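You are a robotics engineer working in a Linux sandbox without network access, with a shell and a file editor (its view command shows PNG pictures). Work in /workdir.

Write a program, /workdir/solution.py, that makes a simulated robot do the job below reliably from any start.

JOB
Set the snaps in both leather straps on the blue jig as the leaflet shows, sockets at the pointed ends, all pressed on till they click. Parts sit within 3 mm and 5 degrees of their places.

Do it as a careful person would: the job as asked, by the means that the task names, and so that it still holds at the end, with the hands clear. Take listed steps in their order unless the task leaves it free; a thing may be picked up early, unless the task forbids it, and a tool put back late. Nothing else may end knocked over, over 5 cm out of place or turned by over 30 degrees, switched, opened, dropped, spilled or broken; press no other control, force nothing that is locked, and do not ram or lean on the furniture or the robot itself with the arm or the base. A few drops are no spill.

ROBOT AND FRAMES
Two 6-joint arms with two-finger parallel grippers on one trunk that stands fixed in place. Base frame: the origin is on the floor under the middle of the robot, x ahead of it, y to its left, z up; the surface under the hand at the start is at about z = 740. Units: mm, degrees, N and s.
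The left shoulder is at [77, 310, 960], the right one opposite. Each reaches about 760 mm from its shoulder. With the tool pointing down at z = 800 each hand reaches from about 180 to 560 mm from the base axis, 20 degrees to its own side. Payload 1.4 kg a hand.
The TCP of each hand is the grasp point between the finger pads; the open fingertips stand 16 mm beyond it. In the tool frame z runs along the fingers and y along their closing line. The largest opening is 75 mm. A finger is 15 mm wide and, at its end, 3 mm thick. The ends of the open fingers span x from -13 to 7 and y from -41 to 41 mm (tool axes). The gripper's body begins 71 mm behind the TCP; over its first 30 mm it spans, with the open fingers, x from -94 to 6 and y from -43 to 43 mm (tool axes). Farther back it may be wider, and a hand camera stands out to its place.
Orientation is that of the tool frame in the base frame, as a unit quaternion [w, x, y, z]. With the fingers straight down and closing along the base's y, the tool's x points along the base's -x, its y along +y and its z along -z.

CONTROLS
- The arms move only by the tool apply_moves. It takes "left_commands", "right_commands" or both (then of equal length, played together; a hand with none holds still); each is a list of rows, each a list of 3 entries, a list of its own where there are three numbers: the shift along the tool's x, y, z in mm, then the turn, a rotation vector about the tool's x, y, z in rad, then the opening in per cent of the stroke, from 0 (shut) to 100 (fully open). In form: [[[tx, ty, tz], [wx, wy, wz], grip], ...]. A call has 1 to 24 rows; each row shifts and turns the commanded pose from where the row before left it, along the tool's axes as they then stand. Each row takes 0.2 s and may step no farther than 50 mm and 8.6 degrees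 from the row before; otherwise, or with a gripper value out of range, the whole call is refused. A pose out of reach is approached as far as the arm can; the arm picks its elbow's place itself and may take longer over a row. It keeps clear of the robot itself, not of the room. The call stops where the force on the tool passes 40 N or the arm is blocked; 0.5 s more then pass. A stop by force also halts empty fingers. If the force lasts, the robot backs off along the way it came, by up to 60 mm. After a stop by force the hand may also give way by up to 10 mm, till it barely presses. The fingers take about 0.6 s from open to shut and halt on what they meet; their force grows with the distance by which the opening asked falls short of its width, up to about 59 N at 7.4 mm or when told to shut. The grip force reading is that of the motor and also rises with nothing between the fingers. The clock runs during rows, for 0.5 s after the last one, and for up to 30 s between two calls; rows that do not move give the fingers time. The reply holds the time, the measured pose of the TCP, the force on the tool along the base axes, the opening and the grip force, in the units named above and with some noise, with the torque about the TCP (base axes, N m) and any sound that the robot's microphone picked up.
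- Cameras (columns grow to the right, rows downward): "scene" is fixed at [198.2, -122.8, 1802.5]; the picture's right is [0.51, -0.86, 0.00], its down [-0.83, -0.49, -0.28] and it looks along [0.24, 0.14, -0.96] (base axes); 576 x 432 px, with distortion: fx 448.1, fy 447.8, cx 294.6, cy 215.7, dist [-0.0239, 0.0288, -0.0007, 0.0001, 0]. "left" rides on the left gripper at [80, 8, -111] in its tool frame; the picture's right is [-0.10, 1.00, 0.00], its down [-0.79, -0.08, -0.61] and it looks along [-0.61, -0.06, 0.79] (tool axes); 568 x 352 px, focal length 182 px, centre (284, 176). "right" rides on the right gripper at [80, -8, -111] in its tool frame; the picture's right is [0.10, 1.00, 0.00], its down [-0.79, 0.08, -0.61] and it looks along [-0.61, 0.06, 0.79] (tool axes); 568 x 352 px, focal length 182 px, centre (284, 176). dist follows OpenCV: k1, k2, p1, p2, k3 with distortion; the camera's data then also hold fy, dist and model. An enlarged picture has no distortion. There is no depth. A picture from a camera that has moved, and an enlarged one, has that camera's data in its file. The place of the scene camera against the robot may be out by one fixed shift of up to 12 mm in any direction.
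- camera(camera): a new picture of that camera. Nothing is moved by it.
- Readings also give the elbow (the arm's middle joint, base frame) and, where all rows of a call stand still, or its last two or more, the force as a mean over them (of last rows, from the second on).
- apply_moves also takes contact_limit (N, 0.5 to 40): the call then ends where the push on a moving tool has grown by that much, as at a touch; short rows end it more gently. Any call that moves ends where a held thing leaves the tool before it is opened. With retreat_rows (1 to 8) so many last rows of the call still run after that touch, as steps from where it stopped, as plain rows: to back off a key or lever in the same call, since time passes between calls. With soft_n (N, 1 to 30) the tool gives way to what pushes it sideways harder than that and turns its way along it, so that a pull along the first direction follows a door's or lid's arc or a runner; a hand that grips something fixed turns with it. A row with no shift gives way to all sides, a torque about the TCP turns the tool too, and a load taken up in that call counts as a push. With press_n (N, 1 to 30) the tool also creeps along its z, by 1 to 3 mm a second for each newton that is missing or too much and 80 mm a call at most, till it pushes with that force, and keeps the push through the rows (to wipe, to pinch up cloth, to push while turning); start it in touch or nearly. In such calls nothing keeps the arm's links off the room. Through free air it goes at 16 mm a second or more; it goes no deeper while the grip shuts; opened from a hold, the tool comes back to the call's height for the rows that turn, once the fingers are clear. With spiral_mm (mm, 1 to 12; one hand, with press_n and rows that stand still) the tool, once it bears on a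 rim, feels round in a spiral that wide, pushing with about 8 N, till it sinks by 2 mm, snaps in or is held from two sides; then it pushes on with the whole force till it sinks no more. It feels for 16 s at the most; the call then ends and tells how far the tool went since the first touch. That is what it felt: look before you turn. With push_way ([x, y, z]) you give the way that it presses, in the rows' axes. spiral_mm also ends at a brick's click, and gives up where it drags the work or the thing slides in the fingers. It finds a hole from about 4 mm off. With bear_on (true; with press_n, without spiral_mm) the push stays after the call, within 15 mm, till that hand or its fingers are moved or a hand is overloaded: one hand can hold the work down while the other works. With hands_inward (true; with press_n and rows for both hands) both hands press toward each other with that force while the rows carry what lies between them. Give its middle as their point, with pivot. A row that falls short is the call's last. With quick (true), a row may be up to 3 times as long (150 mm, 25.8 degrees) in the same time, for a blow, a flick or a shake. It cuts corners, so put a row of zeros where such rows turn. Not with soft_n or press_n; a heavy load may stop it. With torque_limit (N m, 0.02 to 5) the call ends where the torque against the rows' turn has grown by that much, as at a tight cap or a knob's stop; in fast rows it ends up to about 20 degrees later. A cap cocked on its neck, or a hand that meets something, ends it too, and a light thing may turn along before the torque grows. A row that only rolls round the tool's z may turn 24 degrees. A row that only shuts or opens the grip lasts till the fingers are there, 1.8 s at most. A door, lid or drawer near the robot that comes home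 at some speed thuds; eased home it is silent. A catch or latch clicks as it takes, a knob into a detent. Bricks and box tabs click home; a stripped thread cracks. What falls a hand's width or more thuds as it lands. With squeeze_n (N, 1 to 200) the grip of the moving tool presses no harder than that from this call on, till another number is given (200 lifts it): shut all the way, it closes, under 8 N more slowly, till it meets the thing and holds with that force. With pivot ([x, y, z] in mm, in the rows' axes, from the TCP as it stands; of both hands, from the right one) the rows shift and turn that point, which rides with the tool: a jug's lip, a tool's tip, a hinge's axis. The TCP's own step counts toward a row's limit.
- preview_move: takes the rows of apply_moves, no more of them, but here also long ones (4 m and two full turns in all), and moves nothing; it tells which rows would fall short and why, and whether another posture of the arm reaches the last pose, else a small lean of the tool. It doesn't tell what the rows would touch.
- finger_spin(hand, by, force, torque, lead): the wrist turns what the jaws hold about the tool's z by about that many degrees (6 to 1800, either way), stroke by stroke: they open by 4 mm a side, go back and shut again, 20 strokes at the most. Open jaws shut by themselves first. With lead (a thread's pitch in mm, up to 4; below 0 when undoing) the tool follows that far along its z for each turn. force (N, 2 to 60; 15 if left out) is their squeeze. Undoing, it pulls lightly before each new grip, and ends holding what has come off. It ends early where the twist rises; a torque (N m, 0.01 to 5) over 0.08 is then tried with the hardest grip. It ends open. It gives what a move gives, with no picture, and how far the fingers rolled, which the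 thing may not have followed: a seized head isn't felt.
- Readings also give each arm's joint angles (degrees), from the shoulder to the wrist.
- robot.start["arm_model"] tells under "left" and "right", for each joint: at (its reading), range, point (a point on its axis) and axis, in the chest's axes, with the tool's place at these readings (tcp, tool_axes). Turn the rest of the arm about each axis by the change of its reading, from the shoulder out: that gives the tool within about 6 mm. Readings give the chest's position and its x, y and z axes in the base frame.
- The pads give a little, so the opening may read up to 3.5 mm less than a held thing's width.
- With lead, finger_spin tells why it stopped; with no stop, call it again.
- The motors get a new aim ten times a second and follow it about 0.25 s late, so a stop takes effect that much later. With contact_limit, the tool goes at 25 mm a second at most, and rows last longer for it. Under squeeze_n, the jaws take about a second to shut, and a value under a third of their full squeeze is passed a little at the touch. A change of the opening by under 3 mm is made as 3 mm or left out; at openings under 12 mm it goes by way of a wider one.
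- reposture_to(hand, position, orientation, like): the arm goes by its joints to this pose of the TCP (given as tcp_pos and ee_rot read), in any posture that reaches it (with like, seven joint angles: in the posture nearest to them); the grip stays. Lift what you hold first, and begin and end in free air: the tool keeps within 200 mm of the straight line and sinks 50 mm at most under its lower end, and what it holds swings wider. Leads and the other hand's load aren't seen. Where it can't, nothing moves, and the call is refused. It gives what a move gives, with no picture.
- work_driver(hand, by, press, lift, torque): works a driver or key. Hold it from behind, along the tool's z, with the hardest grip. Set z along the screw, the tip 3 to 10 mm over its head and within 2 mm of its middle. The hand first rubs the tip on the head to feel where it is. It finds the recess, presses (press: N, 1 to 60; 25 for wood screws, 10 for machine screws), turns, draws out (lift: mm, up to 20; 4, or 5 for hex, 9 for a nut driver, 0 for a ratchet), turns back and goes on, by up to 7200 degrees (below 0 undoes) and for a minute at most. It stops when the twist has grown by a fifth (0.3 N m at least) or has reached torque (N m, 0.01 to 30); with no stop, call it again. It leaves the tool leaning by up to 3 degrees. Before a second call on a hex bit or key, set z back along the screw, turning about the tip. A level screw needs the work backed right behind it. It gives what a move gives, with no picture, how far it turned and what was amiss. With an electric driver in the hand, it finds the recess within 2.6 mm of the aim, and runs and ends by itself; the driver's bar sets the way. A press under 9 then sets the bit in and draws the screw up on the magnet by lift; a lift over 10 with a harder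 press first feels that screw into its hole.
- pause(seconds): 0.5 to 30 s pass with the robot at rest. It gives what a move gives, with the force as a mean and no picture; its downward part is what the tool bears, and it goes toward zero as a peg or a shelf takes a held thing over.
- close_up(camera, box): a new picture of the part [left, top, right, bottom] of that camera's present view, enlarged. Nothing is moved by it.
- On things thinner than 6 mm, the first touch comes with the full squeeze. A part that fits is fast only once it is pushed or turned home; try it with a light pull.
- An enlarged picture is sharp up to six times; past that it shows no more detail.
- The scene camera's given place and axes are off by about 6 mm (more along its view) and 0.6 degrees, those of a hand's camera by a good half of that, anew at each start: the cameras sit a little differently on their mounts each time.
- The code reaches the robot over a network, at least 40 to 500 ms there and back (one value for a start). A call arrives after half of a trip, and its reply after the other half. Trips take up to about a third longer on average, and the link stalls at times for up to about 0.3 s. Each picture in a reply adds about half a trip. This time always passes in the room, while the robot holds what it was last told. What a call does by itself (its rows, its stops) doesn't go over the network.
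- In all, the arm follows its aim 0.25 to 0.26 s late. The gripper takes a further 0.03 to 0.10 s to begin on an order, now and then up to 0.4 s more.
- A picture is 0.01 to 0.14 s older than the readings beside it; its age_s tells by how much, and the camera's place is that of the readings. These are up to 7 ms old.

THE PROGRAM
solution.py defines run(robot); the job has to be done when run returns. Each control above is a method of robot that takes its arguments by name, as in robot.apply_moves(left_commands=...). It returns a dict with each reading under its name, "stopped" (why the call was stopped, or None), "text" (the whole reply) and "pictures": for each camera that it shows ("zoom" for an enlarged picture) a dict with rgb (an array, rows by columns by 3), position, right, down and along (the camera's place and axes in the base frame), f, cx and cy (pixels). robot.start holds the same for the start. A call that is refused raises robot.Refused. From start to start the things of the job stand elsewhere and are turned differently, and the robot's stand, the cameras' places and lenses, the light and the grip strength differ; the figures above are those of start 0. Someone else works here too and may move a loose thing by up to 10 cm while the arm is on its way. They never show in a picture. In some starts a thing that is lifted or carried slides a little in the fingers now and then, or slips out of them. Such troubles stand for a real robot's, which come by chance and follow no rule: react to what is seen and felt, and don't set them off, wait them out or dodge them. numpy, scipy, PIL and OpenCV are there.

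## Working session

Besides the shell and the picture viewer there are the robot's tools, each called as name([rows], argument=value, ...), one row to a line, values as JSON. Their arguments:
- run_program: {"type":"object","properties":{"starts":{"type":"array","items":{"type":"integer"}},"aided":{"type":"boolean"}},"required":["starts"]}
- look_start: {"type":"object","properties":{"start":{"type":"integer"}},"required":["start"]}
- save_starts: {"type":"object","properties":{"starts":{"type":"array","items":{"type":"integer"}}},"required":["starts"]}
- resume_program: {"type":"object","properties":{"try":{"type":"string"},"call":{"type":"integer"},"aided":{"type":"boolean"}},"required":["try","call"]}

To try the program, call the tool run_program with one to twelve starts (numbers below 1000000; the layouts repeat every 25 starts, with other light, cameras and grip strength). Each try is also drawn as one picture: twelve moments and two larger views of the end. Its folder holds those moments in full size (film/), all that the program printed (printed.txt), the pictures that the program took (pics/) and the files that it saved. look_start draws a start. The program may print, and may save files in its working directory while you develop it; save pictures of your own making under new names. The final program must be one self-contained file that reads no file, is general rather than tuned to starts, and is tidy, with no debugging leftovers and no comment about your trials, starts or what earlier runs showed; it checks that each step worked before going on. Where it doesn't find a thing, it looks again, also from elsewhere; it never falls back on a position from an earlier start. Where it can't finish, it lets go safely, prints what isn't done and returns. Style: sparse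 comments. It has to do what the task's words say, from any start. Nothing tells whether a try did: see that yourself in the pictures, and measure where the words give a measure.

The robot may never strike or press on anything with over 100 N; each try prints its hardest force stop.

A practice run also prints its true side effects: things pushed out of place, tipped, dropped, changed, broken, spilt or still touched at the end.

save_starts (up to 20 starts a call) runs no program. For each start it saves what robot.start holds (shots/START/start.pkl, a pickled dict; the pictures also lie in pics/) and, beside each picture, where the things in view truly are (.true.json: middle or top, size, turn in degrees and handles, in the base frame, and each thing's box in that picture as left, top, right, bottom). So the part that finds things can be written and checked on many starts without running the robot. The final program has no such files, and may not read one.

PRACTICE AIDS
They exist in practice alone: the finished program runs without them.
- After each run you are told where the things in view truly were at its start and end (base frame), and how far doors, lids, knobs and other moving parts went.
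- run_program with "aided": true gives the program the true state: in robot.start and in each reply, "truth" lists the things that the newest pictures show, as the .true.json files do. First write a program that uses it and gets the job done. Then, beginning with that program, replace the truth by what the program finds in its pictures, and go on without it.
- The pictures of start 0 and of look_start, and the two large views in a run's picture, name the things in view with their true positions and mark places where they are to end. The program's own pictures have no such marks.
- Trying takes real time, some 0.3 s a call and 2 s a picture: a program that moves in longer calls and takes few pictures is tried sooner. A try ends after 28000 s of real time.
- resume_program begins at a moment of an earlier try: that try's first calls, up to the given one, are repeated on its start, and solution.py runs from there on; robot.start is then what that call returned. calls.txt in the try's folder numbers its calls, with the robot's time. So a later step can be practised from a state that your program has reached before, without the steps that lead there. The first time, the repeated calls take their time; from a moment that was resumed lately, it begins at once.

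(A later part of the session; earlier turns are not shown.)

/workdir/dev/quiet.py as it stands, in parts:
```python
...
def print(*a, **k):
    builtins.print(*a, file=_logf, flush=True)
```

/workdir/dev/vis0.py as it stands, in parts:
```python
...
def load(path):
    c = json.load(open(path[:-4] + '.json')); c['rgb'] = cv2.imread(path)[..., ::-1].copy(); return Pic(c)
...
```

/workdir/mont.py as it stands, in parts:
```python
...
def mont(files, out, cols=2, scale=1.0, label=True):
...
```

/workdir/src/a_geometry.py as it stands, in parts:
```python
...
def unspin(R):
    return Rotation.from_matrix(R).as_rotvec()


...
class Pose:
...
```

```bash
cd /workdir; cat dev/vis0.py; cat tmp/j2.py; cat tmp/c1.py; cat mont.py
```

```text
import numpy as np, cv2, pickle, sys
sys.path.insert(0,'/workdir'); sys.path.insert(0,'/workdir/dev')
from kin import *
from scipy.optimize import least_squares
np.set_printoptions(precision=2, suppress=True, linewidth=200)
class Pic:
    def __init__(s, c):
        s.rgb = c['rgb']; s.im = cv2.GaussianBlur(c['rgb'].astype(np.float32), (0, 0), 0.7)
        s.f, s.c = c['f'], np.array([c['cx'], c['cy']]) - .5
        s.R = Rot.from_matrix(np.array([c['right'], c['down'], c['along']])).as_matrix(); s.C = np.array(c['position'], float)
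        s.h, s.w = s.rgb.shape[:2]
    def px(s, X):
        d = (X - s.C) @ s.R.T
        return s.c + s.f * d[..., :2] / np.maximum(d[..., 2:], 1.)
    def at(s, uv):
        uv = uv.astype(np.float32); sh = uv.shape[:-1]; uv = uv.reshape(sh[0], -1, 2)
        return cv2.remap(s.im, uv[..., 0], uv[..., 1], cv2.INTER_LINEAR, borderMode=cv2.BORDER_REPLICATE).reshape(*sh, 3)
    def inside(s, uv, m=2): return (uv[..., 0] > m) & (uv[..., 0] < s.w - 1 - m) & (uv[..., 1] > m) & (uv[..., 1] < s.h - 1 - m)
def ring(c, r, n=32):
    a = (np.arange(n) + .5) * 2 * np.pi / n; N = np.c_[np.cos(a), np.sin(a), 0 * a]
    return np.asarray(c) + r * N, np.cross(UP, N), N
def line(a, b, n, out):
    a, b = np.array(a, float), np.array(b, float); t = ((np.arange(n) + .5) / n)[:, None]
    return a + t * (b - a), np.tile(unit(b - a), (n, 1)), np.tile(np.array(out, float), (n, 1))
def search(pic, X, T, N, W, reach):
    uv = pic.px(X); t = pic.px(X + .2 * T) - uv; t /= np.linalg.norm(t, axis=1, keepdims=True) + 1e-9
    n = np.c_[-t[:, 1], t[:, 0]]; n *= np.sign(np.sum(n * (pic.px(X + .2 * N) - uv), 1))[:, None]
    k = np.arange(-reach - 1.5, reach + 1.6, .5)
    P = sum(pic.at(uv[:, None] + k[None, :, None] * n[:, None] + j * t[:, None]) for j in (-1, 0, 1)) / 3
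    D = P[:, 2:] - P[:, :-2]; k = k[1:-1]
    S = np.where(np.abs(W).sum(1)[:, None] > 0, np.einsum('ijk,ik->ij', D, W), np.linalg.norm(D, axis=2) / 1.7) / (P.mean((1, 2))[:, None] + 15)
    pk = (S[:, 1:-1] >= S[:, 2:]) & (S[:, 1:-1] > S[:, :-2])
    G = np.where(pk, np.minimum(S[:, 1:-1], .08) + .1 * S[:, 1:-1], -1) * np.exp(-.5 * (k[1:-1] / reach) ** 2)
    i = G.argmax(1) + 1; r = np.arange(len(X))
    a, b, c = S[r, i - 1], S[r, i], S[r, i + 1]
    d = k[i] + .5 * np.clip((a - c) / (2 * (a - 2 * b + c) - 1e-9), -1, 1)
    w = np.clip(b / .06, 0, 1) * (G.max(1) > 0) * pic.inside(uv)
    return uv + d[:, None] * n, n, w
def draw(pic, pts, scale=2):
    im = cv2.resize(pic.rgb[..., ::-1].copy(), None, fx=scale, fy=scale, interpolation=cv2.INTER_CUBIC)
    for uv, col in pts:
        for u in uv:
            if abs(u).max() < 5000: cv2.circle(im, tuple(int(round(((x + .5) * scale - .5) * 16)) for x in u), 14, col, -1, cv2.LINE_AA, 4)
    return im
def darkmask(pic):
    im = cv2.GaussianBlur(pic.im,(0,0),1.5); m = (im.max(2) < 75) & (im[...,2] < im[...,0]*1.35+3)
    m = cv2.morphologyEx(m.astype(np.uint8), cv2.MORPH_OPEN, np.ones((5,5),np.uint8))
    return cv2.dilate(m, np.ones((9,9),np.uint8))
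def maskat(m, uv):
    u = np.clip(np.round(uv).astype(int), 0, [m.shape[1]-1, m.shape[0]-1]); return m[u[:,1],u[:,0]] > 0
def coarse(pic, X, T, N, W, span=60, step=2):
    uv = pic.px(X); t = pic.px(X + .2 * T) - uv; t /= np.linalg.norm(t, axis=1, keepdims=True) + 1e-9
    n = np.c_[-t[:, 1], t[:, 0]]; n *= np.sign(np.sum(n * (pic.px(X + .2 * N) - uv), 1))[:, None]
    g = np.log(cv2.GaussianBlur(pic.im,(0,0),1.5)+10)
    gx, gy = np.gradient(g, axis=1), np.gradient(g, axis=0)
    best = (-1,)
    for du in range(-span, span+1, step):
        for dv in range(-span, span+1, step):
            u = np.round(uv + [du,dv]).astype(int); ok = pic.inside(u); u = u[ok]
            D = gx[u[:,1],u[:,0]]*n[ok,:1] + gy[u[:,1],u[:,0]]*n[ok,1:]
            S = np.where(np.abs(W[ok]).sum(1) > 0, (D*W[ok]).sum(1), np.linalg.norm(D,axis=1)/1.7)
            sc = np.clip(S,-.02,.04).sum()
            if sc > best[0]: best = (sc, du, dv)
    return np.array(best[1:])
import json
def load(path):
    c = json.load(open(path[:-4] + '.json')); c['rgb'] = cv2.imread(path)[..., ::-1].copy(); return Pic(c)
def backproject(p, uv, z):
    d = np.c_[(np.asarray(uv, float) - p.c) / p.f, np.ones(len(uv))] @ p.R
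    return p.C + d * ((z - p.C[2]) / d[:, 2])[:, None]
def ortho(p, R, t, xr, yr, s):
    xs = np.arange(xr[0], xr[1], 1 / s); ys = np.arange(yr[1], yr[0], -1 / s)
    X = np.stack([*np.meshgrid(xs, ys), np.zeros((len(ys), len(xs)))], -1) @ R.T + t
    uv = p.px(X).astype(np.float32)
    im = cv2.remap(p.rgb[..., ::-1].copy(), uv[..., 0], uv[..., 1], cv2.INTER_CUBIC)
    for x in range(int(np.ceil(xr[0] / 10)) * 10, int(xr[1]), 10):
        u = int((x - xr[0]) * s); cv2.line(im, (u, 0), (u, 8), (0, 255, 255)); 
        if x % 20 == 0: cv2.putText(im, str(x), (u - 10, 20), 0, .35, (0, 255, 255))
    for y in range(int(np.ceil(yr[0] / 10)) * 10, int(yr[1]), 10):
        u = int((yr[1] - y) * s); cv2.line(im, (0, u), (8, u), (0, 255, 255)); cv2.putText(im, str(y), (10, u + 4), 0, .35, (0, 255, 255))
    return im
import sys; sys.path.insert(0,'/workdir/dev')
from vis0 import *
from mont import mont
G0 = np.array([43,85,24,-30,10.5, 135,-59,59,53,6., 3.5])
def model(g):
    x1,x2,y1,y2,r,L,ya,yb,yf,hf,dp = g
    P=[]
    for x in (-x2,-x1,x1,x2):
        for y in (y1,y2):
            P.append((*ring([x,y,0],r),[.33,.33,.33],0))
            P.append((*ring([x,y,-dp],r),[-.33,-.33,-.33],1))
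    P.append((*line([-L,ya,0],[L,ya,0],40,[0,-1,0]),[0,0,0],2))
    for s in (-1,1): P.append((*line([s*L,ya,0],[s*L,yf,0],20,[s,0,0]),[0,0,0],3))
    P.append((*line([-L,yb,hf],[L,yb,hf],40,[0,1,0]),[-1,0,0],4))
    P.append((*line([-L,yf,hf],[L,yf,hf],40,[0,-1,0]),[-1,0,0],5))
    return [np.vstack([p[i] for p in P]) for i in range(3)] + [np.vstack([np.tile(p[3],(len(p[0]),1)) for p in P]), np.concatenate([[p[4]]*len(p[0]) for p in P])]
views=[]
for run in ('006_start0','006_start3'):
    D = pickle.load(open(f'runs/{run}/log.pkl','rb')); J = D['J']; log=D['log']
    i=0
    while i<len(log):
        e=log[i]
        if e['tag']=='free': pics=[Pic(log[i+1]['pic']),Pic(e['pic'])]; i+=2
        else: pics=[Pic(e['pic'])]; i+=1
        views.append(dict(run=run,e=e,pics=pics,R=rz(J['yaw']),t=np.array([*J['centre'][:2],756.]),J=J, m=[darkmask(p) for p in pics]))
def obs(v,g,reach):
    X,T,N,W,K = model(g); R,t=v['R'],v['t']; out=[]
    for p,m in zip(v['pics'],v['m']):
        Xw=X@R.T+t; to=p.C-Xw; to/=np.linalg.norm(to,axis=1,keepdims=True); fac=(to*(N@R.T)).sum(1)
        q,n,w=search(p,Xw,T@R.T,N@R.T,W,reach*(p.f/363)**.5)
        w=w*~maskat(m,q)*((Xw-p.C)@p.R[2]>30)
        w[(K==1)&(fac>-.4)]=0; w[(K==4)&(fac>0)]=0; w[(K==5)&(fac>0)]=0
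        out.append((q,n,w))
    return out
def res(v,o,g,x):
    X=model(g)[0] if len(g)<20 else g; Xw=X@(rotvec(x[:3]/100)@v['R']).T+v['t']+x[3:]
    return np.concatenate([(((p.px(Xw)-q)*n).sum(1)*w)[w>0] for p,(q,n,w) in zip(v['pics'],o)])
def upd(v,x): v['R']=rotvec(x[:3]/100)@v['R']; v['t']=v['t']+x[3:]
def fit(v,g,reaches):
    X=model(g)[0]
    for reach in reaches:
        o=obs(v,g,reach)
        r=least_squares(lambda x: np.r_[res(v,o,X,x),x*.05*reach],np.zeros(6),loss='cauchy',f_scale=reach/5,max_nfev=15); upd(v,r.x)
    v['o']=o; v['rms']=np.median(abs(r.fun)); v['n']=(abs(r.fun)<.5).sum()
for v in views:
    X,T,N,W,K=model(G0); k=K!=1; p=v['pics'][0]; R=v['R']
    d=coarse(p,X[k]@R.T+v['t'],T[k]@R.T,N[k]@R.T,W[k],48,3)
    w=p.R.T@np.array([-d[1],d[0],0])/p.f; Q=rotvec(w); v['R']=Q@v['R']; v['t']=p.C+Q@(v['t']-p.C)
    fit(v,G0,(12,10,8,6,4))
g=G0.copy()
for it in range(3):
    good=[v for v in views if v['e']['tag']=='free' and v['rms']<np.median([u['rms'] for u in views])*1.5]
    def f(z):
        gg=z[:11].copy(); X=model(gg)[0]
        return np.r_[np.concatenate([res(v,v['o'],X,z[11+6*i:17+6*i]) for i,v in enumerate(good[:14])]),(z[1]-85)*300,(z[2]+z[3]+6)*300]
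    r=least_squares(f,np.r_[g,np.zeros(6*len(good[:14]))],loss='soft_l1',f_scale=.2,max_nfev=12); g=r.x[:11]; print(g)
    for v in views: fit(v,g,(5,3,2))
for v in views:
    e=v['e']; R0=rz(v['J']['yaw']); t0=np.array([*v['J']['centre'][:2],756.]); Q=R0@v['R'].T
    ptrue=t0+Q@(e['p']-v['t']); v['Q']=Q; v['dp']=ptrue-e['p']
    print(v['run'],e['hand'][0],e['tag'],e['p'],'dp',ptrue-e['p'],'dR',np.degrees(logrot(Q)),'tool',np.degrees(e['R'].T@logrot(Q)),'f',e['f'][2],'%.2f'%v['rms'],v['n'])
pickle.dump([{k:v[k] for k in ('run','Q','dp','rms','n','R','t')}|{k:v['e'][k] for k in ('hand','tag','p','q','f','cp','cR')}|{'Rt':v['e']['R']} for v in views],open('tmp/views.pkl','wb'))
mont([draw(v['pics'][0],[(v['pics'][0].px(model(g)[0]@v['R'].T+v['t'])[v['o'][0][2]>0],(0,255,0))],1.4) for v in (views[1],views[3],views[10],views[30])],'tmp/a.png',2)
import sys; sys.path.insert(0,'/workdir/dev')
from vis0 import *
V=pickle.load(open('tmp/views.pkl','rb'))
for run in ('006_start0','006_start3'):
  D=pickle.load(open(f'runs/{run}/log.pkl','rb'))
  for h in ('left','right'):
    k=Kin(D['model'][h],np.array([0,0,960.]))
    vs=[v for v in V if v['run']==run and v['hand']==h and v['rms']<.15 and v['n']>(500 if v['tag']=='free' else 160) and abs(v['f'][2])<2.5]
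    def res(x):
        out=[]
        for v in vs:
            dq=np.zeros(7); dq[[0,1,3,4,5,6]]=x[:6]
            p0,R0=k.fk(v['q']); p1,R1=k.fk(v['q']+dq); Q=R1@R0.T
            dp=p1-p0+v['Rt']@x[6:9]+x[12:15]; w=logrot(Q)+v['Rt']@np.radians(x[9:12])+np.radians([0,0,x[15]])
            out.append(np.r_[dp-v['dp'],np.degrees(w-logrot(v['Q']))*3])
        return np.array(out)
    r=least_squares(lambda x:np.r_[res(x).ravel(),x*np.r_[[.1]*6,[.1]*3,[1]*3,[.5]*3,1]],np.zeros(16),loss='soft_l1')
    print(run,h,len(vs),r.x,'\n   rms',np.sqrt((res(r.x)**2).mean(0))*[1,1,1,1/3,1/3,1/3])
import sys, cv2, numpy as np
def mont(files, out, cols=2, scale=1.0, label=True):
    ims=[cv2.imread(f) if isinstance(f,str) else f for f in files]
    ims=[cv2.resize(i,None,fx=scale,fy=scale,interpolation=cv2.INTER_AREA if scale<1 else cv2.INTER_CUBIC) for i in ims]
    h=max(i.shape[0] for i in ims); w=max(i.shape[1] for i in ims)
    rows=(len(ims)+cols-1)//cols
    M=np.zeros((rows*h,cols*w,3),np.uint8)
    for k,i in enumerate(ims):
        r,c=divmod(k,cols); M[r*h:r*h+i.shape[0],c*w:c*w+i.shape[1]]=i
        if label and isinstance(files[k],str): cv2.putText(M,files[k].split('/')[-1][:-4],(c*w+3,r*h+12),0,0.4,(0,255,255),1)
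    cv2.imwrite(out,M)
if __name__=='__main__':
    mont(sys.argv[4:],sys.argv[1],int(sys.argv[2]),float(sys.argv[3]))
```

```bash
cd /workdir; cat > tmp/v1.py <<'E'
import sys,pickle; sys.path.insert(0,'/workdir')
from mont import mont
import cv2
ims=[]
for s in (2,5,9,12):
    D=pickle.load(open(f'runs/010_start{s}/log.pkl','rb'))
    print(s,[(e['tag'],e['hand'][0]) for e in D['log']])
    for e in D['log']:
        if e['tag']=='survey': ims.append(e['pic']['rgb'][...,::-1].copy())
mont(ims,'tmp/a.png',2,1.3)
D=pickle.load(open(f'runs/010_start2/log.pkl','rb'))
ims=[e['pic']['rgb'][...,::-1].copy() for e in D['log'] if e['hand']=='left' and e['tag']!='survey']
mont(ims,'tmp/b.png',3,1.0)
E
python3 tmp/v1.py
```

```text
2 [('survey', 'l'), ('survey', 'r'), ('finger', 'l'), ('finger', 'l'), ('finger', 'l'), ('finger', 'l'), ('finger', 'l'), ('finger', 'l'), ('board', 'l'), ('board', 'l'), ('board', 'l'), ('board', 'l'), ('board', 'l'), ('board', 'l'), ('jig', 'l'), ('jig', 'l'), ('jig', 'l'), ('jig', 'l'), ('rack', 'l'), ('rack', 'l'), ('finger', 'r'), ('finger', 'r'), ('finger', 'r'), ('finger', 'r'), ('finger', 'r'), ('finger', 'r'), ('board', 'r'), ('board', 'r'), ('board', 'r'), ('board', 'r'), ('board', 'r'), ('board', 'r'), ('jig', 'r'), ('jig', 'r'), ('jig', 'r'), ('jig', 'r'), ('rack', 'r'), ('rack', 'r')]
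5 [('survey', 'l'), ('survey', 'r'), ('finger', 'l'), ('finger', 'l'), ('finger', 'l'), ('finger', 'l'), ('finger', 'l'), ('finger', 'l'), ('board', 'l'), ('board', 'l'), ('board', 'l'), ('board', 'l'), ('board', 'l'), ('board', 'l'), ('jig', 'l'), ('jig', 'l'), ('jig', 'l'), ('jig', 'l'), ('rack', 'l'), ('rack', 'l'), ('finger', 'r'), ('finger', 'r'), ('finger', 'r'), ('finger', 'r'), ('finger', 'r'), ('finger', 'r'), ('board', 'r'), ('board', 'r'), ('board', 'r'), ('board', 'r'), ('board', 'r'), ('board', 'r'), ('jig', 'r'), ('jig', 'r'), ('jig', 'r'), ('jig', 'r'), ('rack', 'r'), ('rack', 'r')]
9 [('survey', 'l'), ('survey', 'r'), ('finger', 'l'), ('finger', 'l'), ('finger', 'l'), ('finger', 'l'), ('finger', 'l'), ('finger', 'l'), ('board', 'l'), ('board', 'l'), ('board', 'l'), ('board', 'l'), ('board', 'l'), ('board', 'l'), ('jig', 'l'), ('jig', 'l'), ('jig', 'l'), ('jig', 'l'), ('rack', 'l'), ('rack', 'l'), ('finger', 'r'), ('finger', 'r'), ('finger', 'r'), ('finger', 'r'), ('finger', 'r'), ('finger', 'r'), ('board', 'r'), ('board', 'r'), ('board', 'r'), ('board', 'r'), ('board', 'r'), ('board', 'r'), ('jig', 'r'), ('jig', 'r'), ('jig', 'r'), ('jig', 'r'), ('rack', 'r'), ('rack', 'r')]
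12 [('survey', 'l'), ('survey', 'r'), ('finger', 'l'), ('finger', 'l'), ('finger', 'l'), ('finger', 'l'), ('finger', 'l'), ('finger', 'l'), ('board', 'l'), ('board', 'l'), ('board', 'l'), ('board', 'l'), ('board', 'l'), ('board', 'l'), ('rack', 'l'), ('rack', 'l'), ('finger', 'r'), ('finger', 'r'), ('finger', 'r'), ('finger', 'r'), ('finger', 'r'), ('finger', 'r'), ('board', 'r'), ('board', 'r'), ('board', 'r'), ('board', 'r'), ('board', 'r'), ('board', 'r'), ('jig', 'r'), ('jig', 'r'), ('jig', 'r'), ('jig', 'r'), ('rack', 'r'), ('rack', 'r')]
```

View /workdir/tmp/a.png

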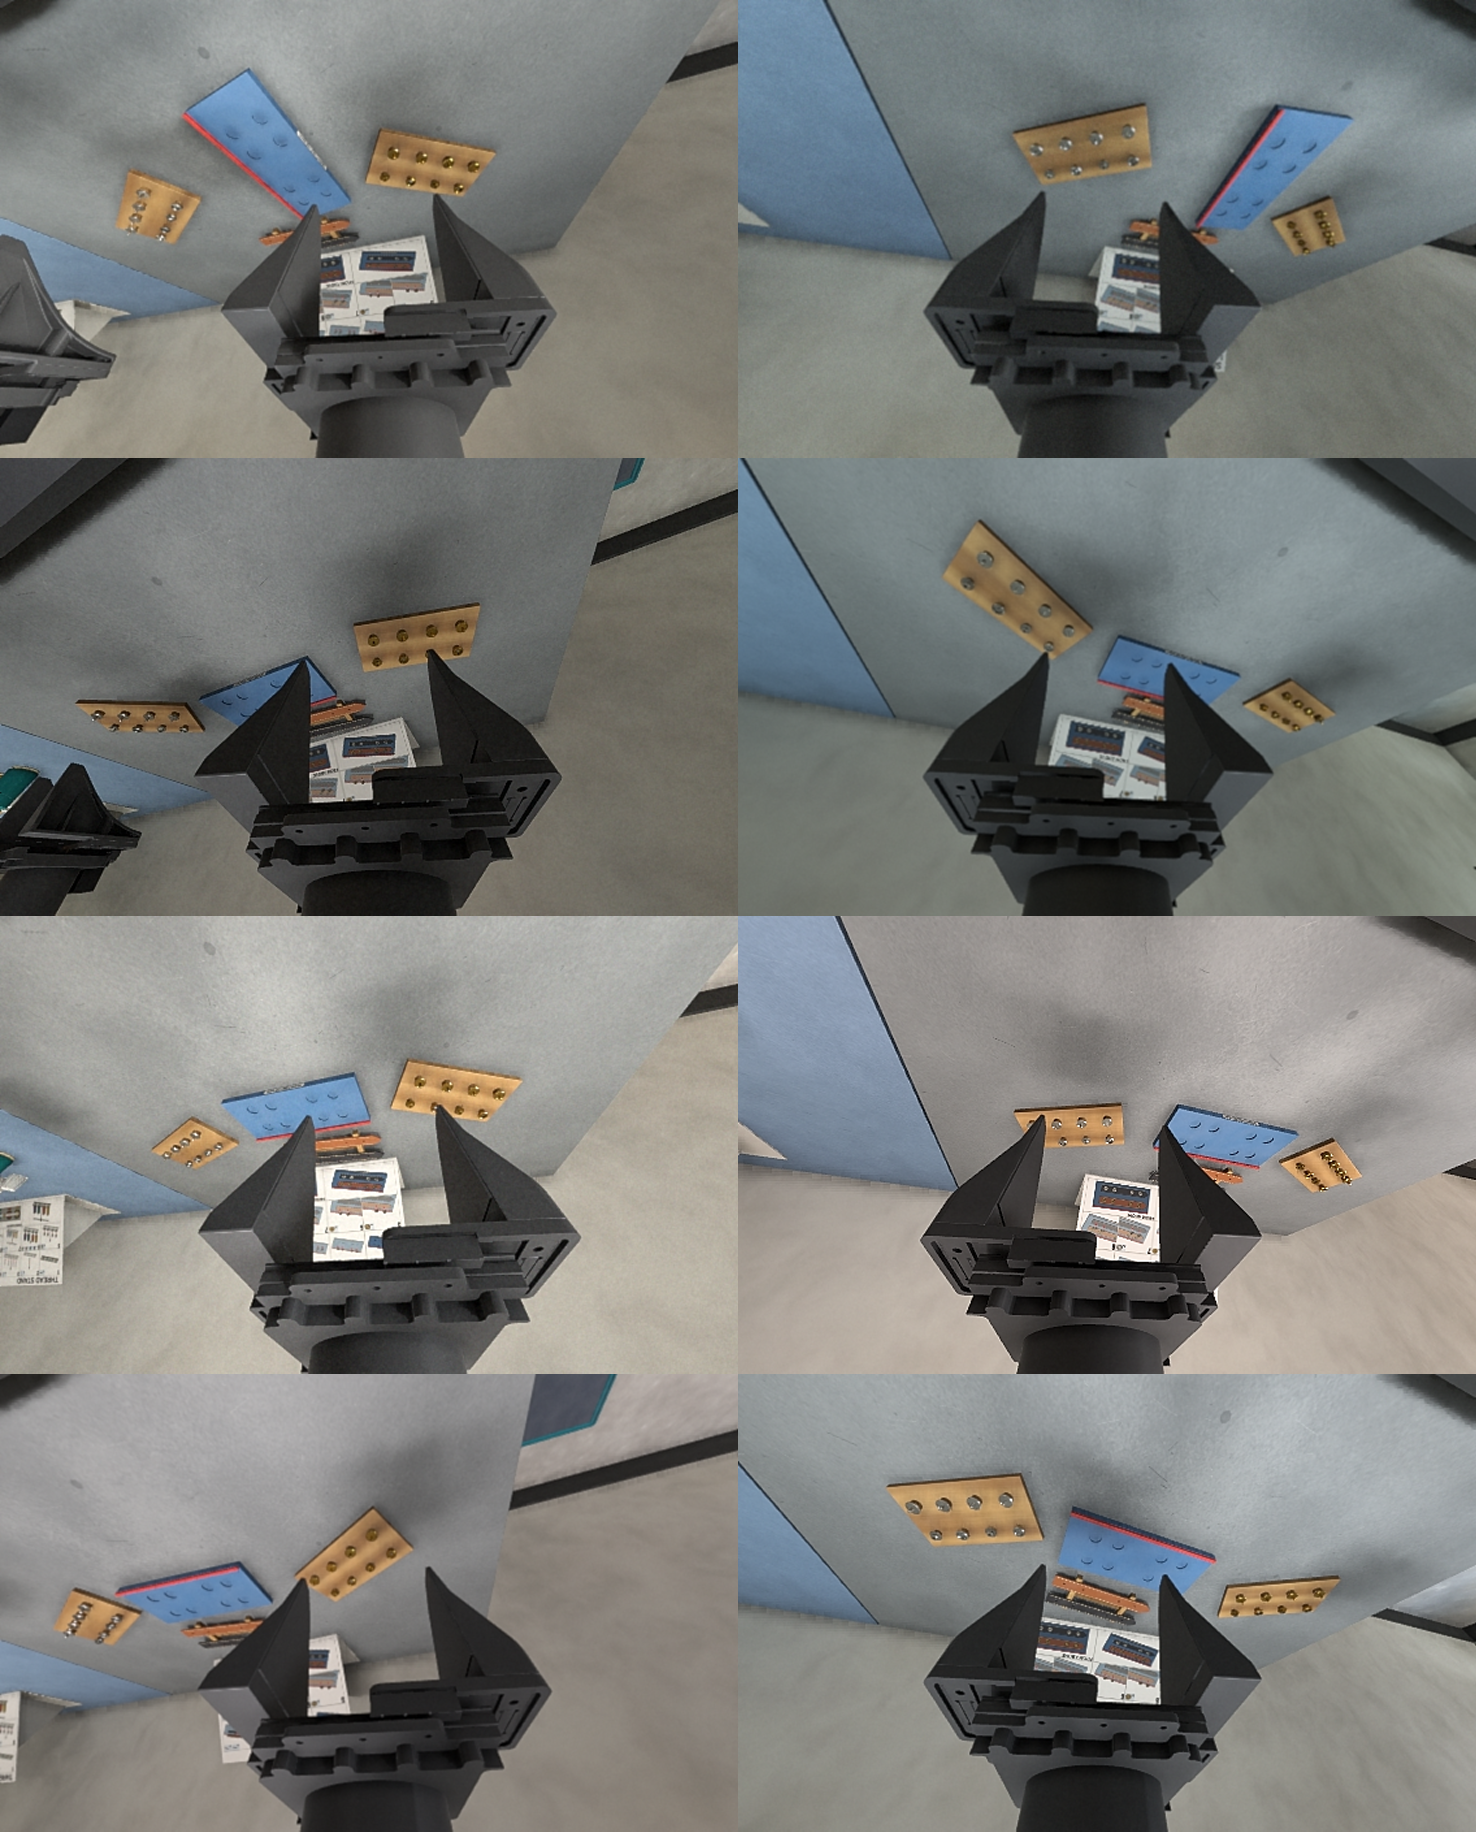

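View /workdir/tmp/b.png

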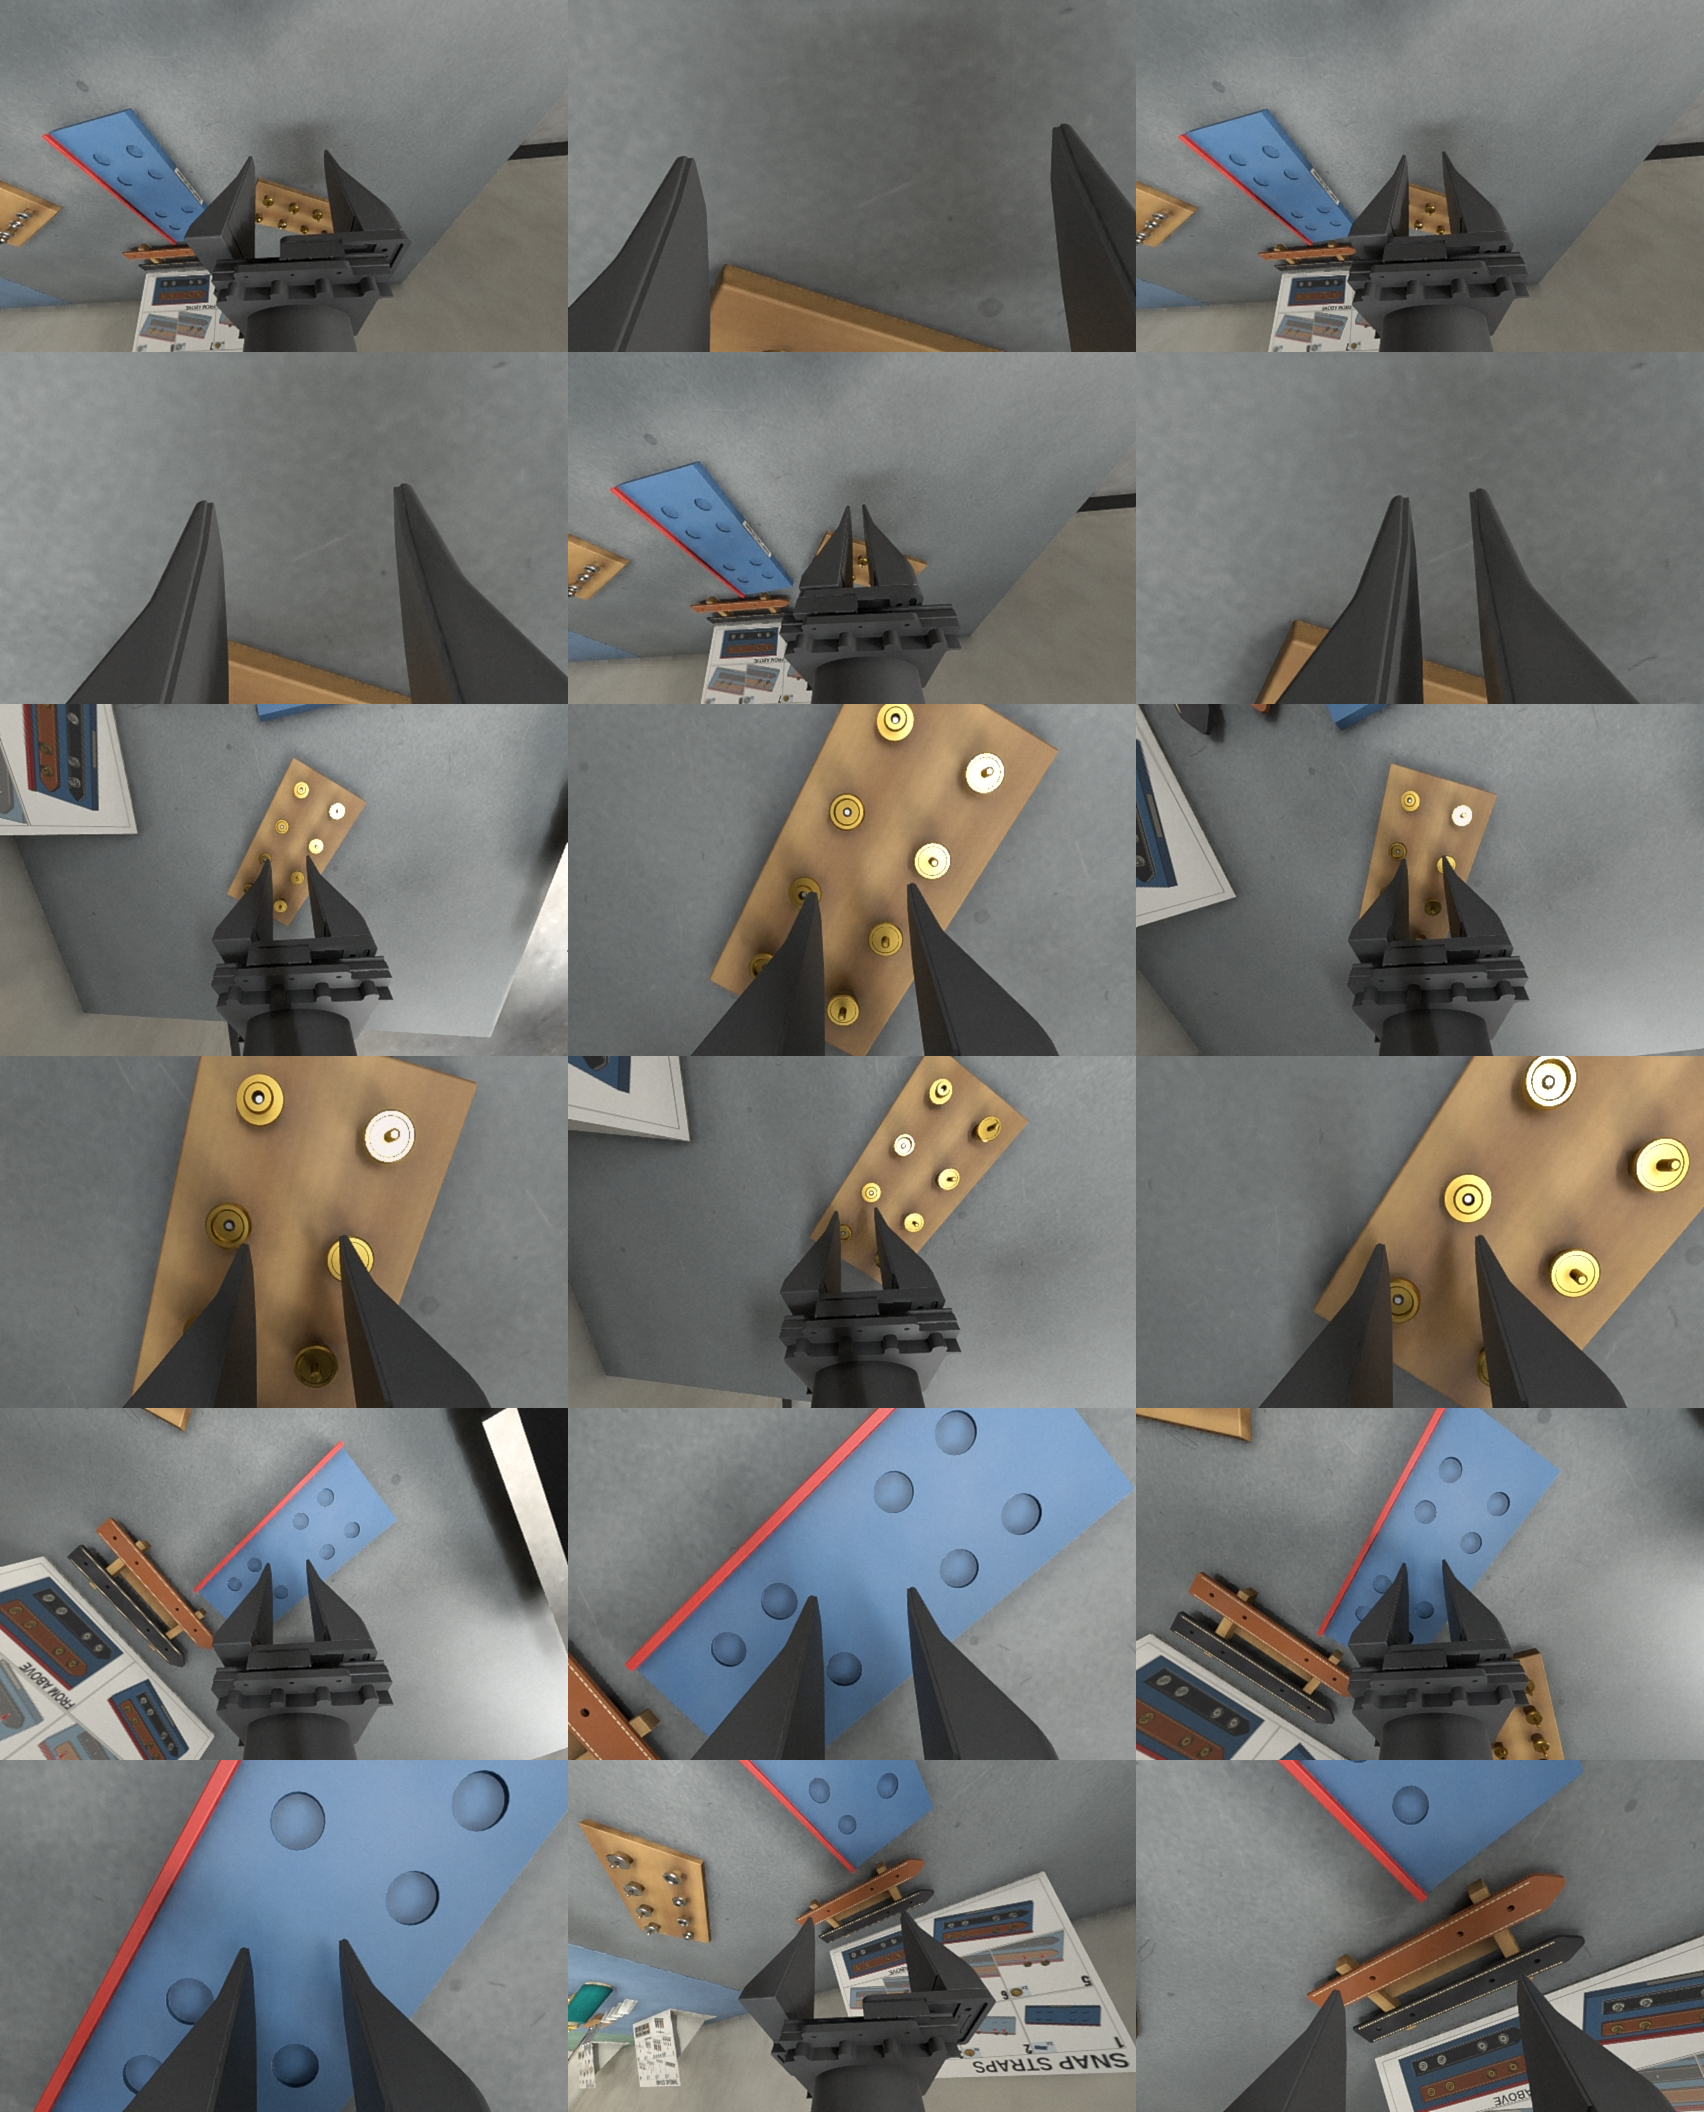

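```bash
cd /workdir; cat > tmp/v2.py <<'E'
import pickle,glob,json,numpy as np
np.set_printoptions(precision=2,suppress=True,linewidth=200)
D=pickle.load(open('runs/010_start2/log.pkl','rb'))
S=D['start']; print([ (k) for k in S])
for t in S['truth']: print({k:v for k,v in t.items() if k not in('box',)})
for k,p in S['pictures'].items(): print(k,{a:b for a,b in p.items() if a!='rgb'})
print({a:b for a,b in D['log'][3]['pic'].items() if a!='rgb'})
print(D['log'][3]['reply'])
E
python3 tmp/v2.py | cut -c1-330
```

```text
['stopped', 'text', 'clock', 'left_tcp_pos', 'left_ee_rot', 'left_wrist_force', 'left_torque', 'left_gripper_width', 'left_grip_force', 'left_joint angles', 'left_elbow', 'right_tcp_pos', 'right_ee_rot', 'right_wrist_force', 'right_torque', 'right_gripper_width', 'right_grip_force', 'right_joint angles', 'right_elbow', 'chest po
{'name': 'snap jig', 'centre': [419.0, 74.0, 751.0], 'size': [270.0, 118.0, 22.0], 'yaw': -172.0, 'tilt': 0, 'foot_top_z': [740.0, 762.0]}
{'name': 'brass snap cap', 'centre': [523.0, 391.0, 767.0], 'size': [20.0, 20.0, 14.0], 'yaw': -120.0, 'tilt': 0, 'foot_top_z': [760.0, 774.0]}
{'name': 'brass snap cap', 'centre': [498.0, 348.0, 767.0], 'size': [20.0, 20.0, 14.0], 'yaw': -120.0, 'tilt': 0, 'foot_top_z': [760.0, 774.0]}
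{'name': 'brass snap cap', 'centre': [473.0, 304.0, 767.0], 'size': [20.0, 20.0, 14.0], 'yaw': -120.0, 'tilt': 0, 'foot_top_z': [760.0, 774.0]}
{'name': 'brass snap cap', 'centre': [449.0, 261.0, 767.0], 'size': [20.0, 20.0, 14.0], 'yaw': -120.0, 'tilt': 0, 'foot_top_z': [760.0, 774.0]}
{'name': 'brown leather strap', 'centre': [605.0, 11.0, 756.0], 'size': [234.0, 32.0, 4.0], 'yaw': -90.0, 'tilt': 0, 'foot_top_z': [754.0, 757.0]}
{'name': 'nickel snap cap', 'centre': [385.0, -195.0, 767.0], 'size': [20.0, 20.0, 14.0], 'yaw': -61.0, 'tilt': 0, 'foot_top_z': [760.0, 774.0]}
{'name': 'nickel snap cap', 'centre': [409.0, -239.0, 767.0], 'size': [20.0, 20.0, 14.0], 'yaw': -61.0, 'tilt': 0, 'foot_top_z': [760.0, 774.0]}
{'name': 'nickel snap cap', 'centre': [433.0, -283.0, 767.0], 'size': [20.0, 20.0, 14.0], 'yaw': -61.0, 'tilt': 0, 'foot_top_z': [760.0, 774.0]}
{'name': 'nickel snap cap', 'centre': [457.0, -327.0, 767.0], 'size': [20.0, 20.0, 14.0], 'yaw': -61.0, 'tilt': 0, 'foot_top_z': [760.0, 774.0]}
{'name': 'black leather strap', 'centre': [669.0, 11.0, 756.0], 'size': [234.0, 32.0, 4.0], 'yaw': -90.0, 'tilt': 0, 'foot_top_z': [754.0, 757.0]}
{'name': 'brass snap socket', 'centre': [519.0, 279.0, 763.0], 'size': [19.0, 19.0, 6.0], 'yaw': -120.0, 'tilt': 0, 'foot_top_z': [760.0, 766.0]}
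{'name': 'brass snap socket', 'centre': [568.0, 365.0, 763.0], 'size': [19.0, 19.0, 6.0], 'yaw': -120.0, 'tilt': 0, 'foot_top_z': [760.0, 766.0]}
{'name': 'brass snap stud', 'centre': [494.0, 235.0, 764.0], 'size': [19.0, 19.0, 8.0], 'yaw': -120.0, 'tilt': 0, 'foot_top_z': [760.0, 768.0]}
{'name': 'brass snap stud', 'centre': [543.0, 322.0, 764.0], 'size': [19.0, 19.0, 8.0], 'yaw': -120.0, 'tilt': 0, 'foot_top_z': [760.0, 768.0]}
{'name': 'nickel snap socket', 'centre': [479.0, -258.0, 763.0], 'size': [19.0, 19.0, 6.0], 'yaw': -61.0, 'tilt': 0, 'foot_top_z': [760.0, 766.0]}
scene {'position': array([ 226.9,  604.8, 1624.7]), 'right': array([-0.93, -0.38,  0.  ]), 'down': array([-0.3 ,  0.73, -0.62]), 'along': array([ 0.23, -0.57, -0.78]), 'f': 496.3, 'cx': 294.6, 'cy': 215.7, 'fy': 496.0, 'dist': array([-0.02,  0.03, -0.  ,  0.  ,  0.  ]), 'model': 'radial', 'age_s': 0.076}
right {'position': array([ 186.2,  -66.1, 1104.7]), 'right': array([-0.1 ,  0.99, -0.  ]), 'down': array([0.78, 0.08, 0.62]), 'along': array([ 0.61,  0.06, -0.79]), 'f': 181.5, 'cx': 284.0, 'cy': 176.0, 'age_s': 0.014}
left {'position': array([ 163.3,  491. , 1124.8]), 'right': array([0.09, 1.  , 0.01]), 'down': array([ 0.79, -0.08,  0.61]), 'along': array([ 0.61, -0.05, -0.79]), 'f': 181.5, 'cx': 284.0, 'cy': 176.0, 'age_s': 0.037}
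{'position': array([221.2, 309.1, 973. ]), 'right': array([ 0.1,  1. , -0. ]), 'down': array([ 0.78, -0.07,  0.62]), 'along': array([ 0.62, -0.06, -0.79]), 'f': 907.5, 'cx': 284.0, 'cy': 256.0, 'age_s': 0.019}
{'stopped': None, 'clock': 11.4, 'left_tcp_pos': [302.1, 301.3, 862.2], 'left_ee_rot': [0.004, 0.0, 1.0, -0.002], 'left_wrist_force': [-0.6, -0.3, 1.6], 'left_mean force': [-0.1, 0.31, 0.89], 'left_torque': [0.04, 0.0, -0.01], 'left_gripper_width': 59.9, 'left_grip_force': 0.0, 'left_joint angles': [-0.3, 9.0, 0.0, 122.6, 47.9, 
```

```bash
cd /workdir; cat > tmp/v2.py <<'E'
import pickle,glob,json,numpy as np,sys
sys.path.insert(0,'src')
from a_geometry import *
np.set_printoptions(precision=4,suppress=True,linewidth=200)
D=pickle.load(open('runs/010_start2/log.pkl','rb'))
print({a:b for a,b in D['log'][3]['pic'].items() if a!='rgb'})
for s in range(0,20,2):
  S=pickle.load(open(f'shots/{s}/start.pkl','rb'))
  for h in ('left','right'):
    w,x,y,z=S[h+'_ee_rot']; T=Pose(S[h+'_tcp_pos'],Rotation.from_quat([x,y,z,w]).as_matrix())
    c=S['pictures'][h]; C=Pose(c['position'],Rotation.from_matrix(np.array([c['right'],c['down'],c['along']]).T).as_matrix())
    M=T.inv*C; print(s,h,M.p,np.degrees(unspin(M.R)),c['f'],c['cx'],c['cy'],c.get('dist'), c['rgb'].shape)
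# fingertip zooms
from mont import mont
sys.path.insert(0,'.')
E
sed -i 's/^from mont import mont//' tmp/v2.py; python3 tmp/v2.py
cat > tmp/v3.py <<'E'
import sys,pickle; sys.path.insert(0,'/workdir')
from mont import mont
import cv2, numpy as np
ims=[]
for s in (2,5,9,12):
    D=pickle.load(open(f'runs/010_start{s}/log.pkl','rb'))
    for e in D['log']:
        if e['tag']=='finger' and e['pic']['f']>500 and e['w']<20: ims.append(e['pic']['rgb'][40:260,150:450,::-1].copy())
mont(ims,'tmp/a.png',4,1.5)
E
python3 tmp/v3.py
```

```text
{'position': array([221.2, 309.1, 973. ]), 'right': array([ 0.0969,  0.9953, -0.0038]), 'down': array([ 0.7824, -0.0738,  0.6184]), 'along': array([ 0.6151, -0.0629, -0.7859]), 'f': 907.5, 'cx': 284.0, 'cy': 256.0, 'age_s': 0.019}
0 left [  80.0553    8.1767 -111.4463] [-28.5384 -31.3571  91.7485] 181.5 284.0 176.0 None (352, 568, 3)
0 right [  80.2987   -7.7143 -110.7695] [-30.5442 -27.7034  81.1647] 181.5 284.0 176.0 None (352, 568, 3)
2 left [  80.4105    7.302  -111.6608] [-28.4091 -31.3852  91.624 ] 181.5 284.0 176.0 None (352, 568, 3)
2 right [  80.4533   -7.9593 -110.6688] [-30.4014 -27.7033  80.9876] 181.5 284.0 176.0 None (352, 568, 3)
4 left [  80.0714    8.745  -111.9953] [-28.3168 -31.4757  91.7519] 181.5 284.0 176.0 None (352, 568, 3)
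4 right [  80.165    -7.687  -110.5772] [-30.3898 -27.8832  81.1291] 181.5 284.0 176.0 None (352, 568, 3)
6 left [  79.8564    8.7803 -111.8414] [-28.3236 -31.2783  91.8535] 181.5 284.0 176.0 None (352, 568, 3)
6 right [  80.3385   -7.5863 -110.393 ] [-30.581  -27.6361  81.0664] 181.5 284.0 176.0 None (352, 568, 3)
8 left [  79.6088    8.2706 -111.5587] [-28.431  -31.3362  91.7427] 181.5 284.0 176.0 None (352, 568, 3)
8 right [  81.0099   -7.8232 -109.9768] [-30.648  -27.7012  80.9997] 181.5 284.0 176.0 None (352, 568, 3)
10 left [  79.9564    8.2049 -110.503 ] [-28.4441 -31.3408  91.7614] 181.5 284.0 176.0 None (352, 568, 3)
10 right [  80.7356   -7.8491 -110.3332] [-30.5839 -27.7429  81.0627] 181.5 284.0 176.0 None (352, 568, 3)
12 left [  79.5441    7.3885 -111.6833] [-28.326  -31.3715  91.8423] 181.5 284.0 176.0 None (352, 568, 3)
12 right [  80.0929   -7.7248 -110.3699] [-30.3795 -27.8351  81.1113] 181.5 284.0 176.0 None (352, 568, 3)
14 left [  79.8978    7.4556 -111.582 ] [-28.4642 -31.3091  91.7692] 181.5 284.0 176.0 None (352, 568, 3)
14 right [  80.1929   -7.7252 -110.3697] [-30.5045 -27.6708  81.0462] 181.5 284.0 176.0 None (352, 568, 3)
16 left [  79.9641    8.9917 -111.9128] [-28.4845 -31.2986  91.9424] 181.5 284.0 176.0 None (352, 568, 3)
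16 right [  80.7731   -7.6709 -110.5057] [-30.6122 -27.6461  81.207 ] 181.5 284.0 176.0 None (352, 568, 3)
18 left [  81.2199    7.5421 -111.6077] [-28.4714 -31.1907  91.7691] 181.5 284.0 176.0 None (352, 568, 3)
18 right [  80.7963   -7.9557 -110.4296] [-30.5997 -27.5656  81.0905] 181.5 284.0 176.0 None (352, 568, 3)
```

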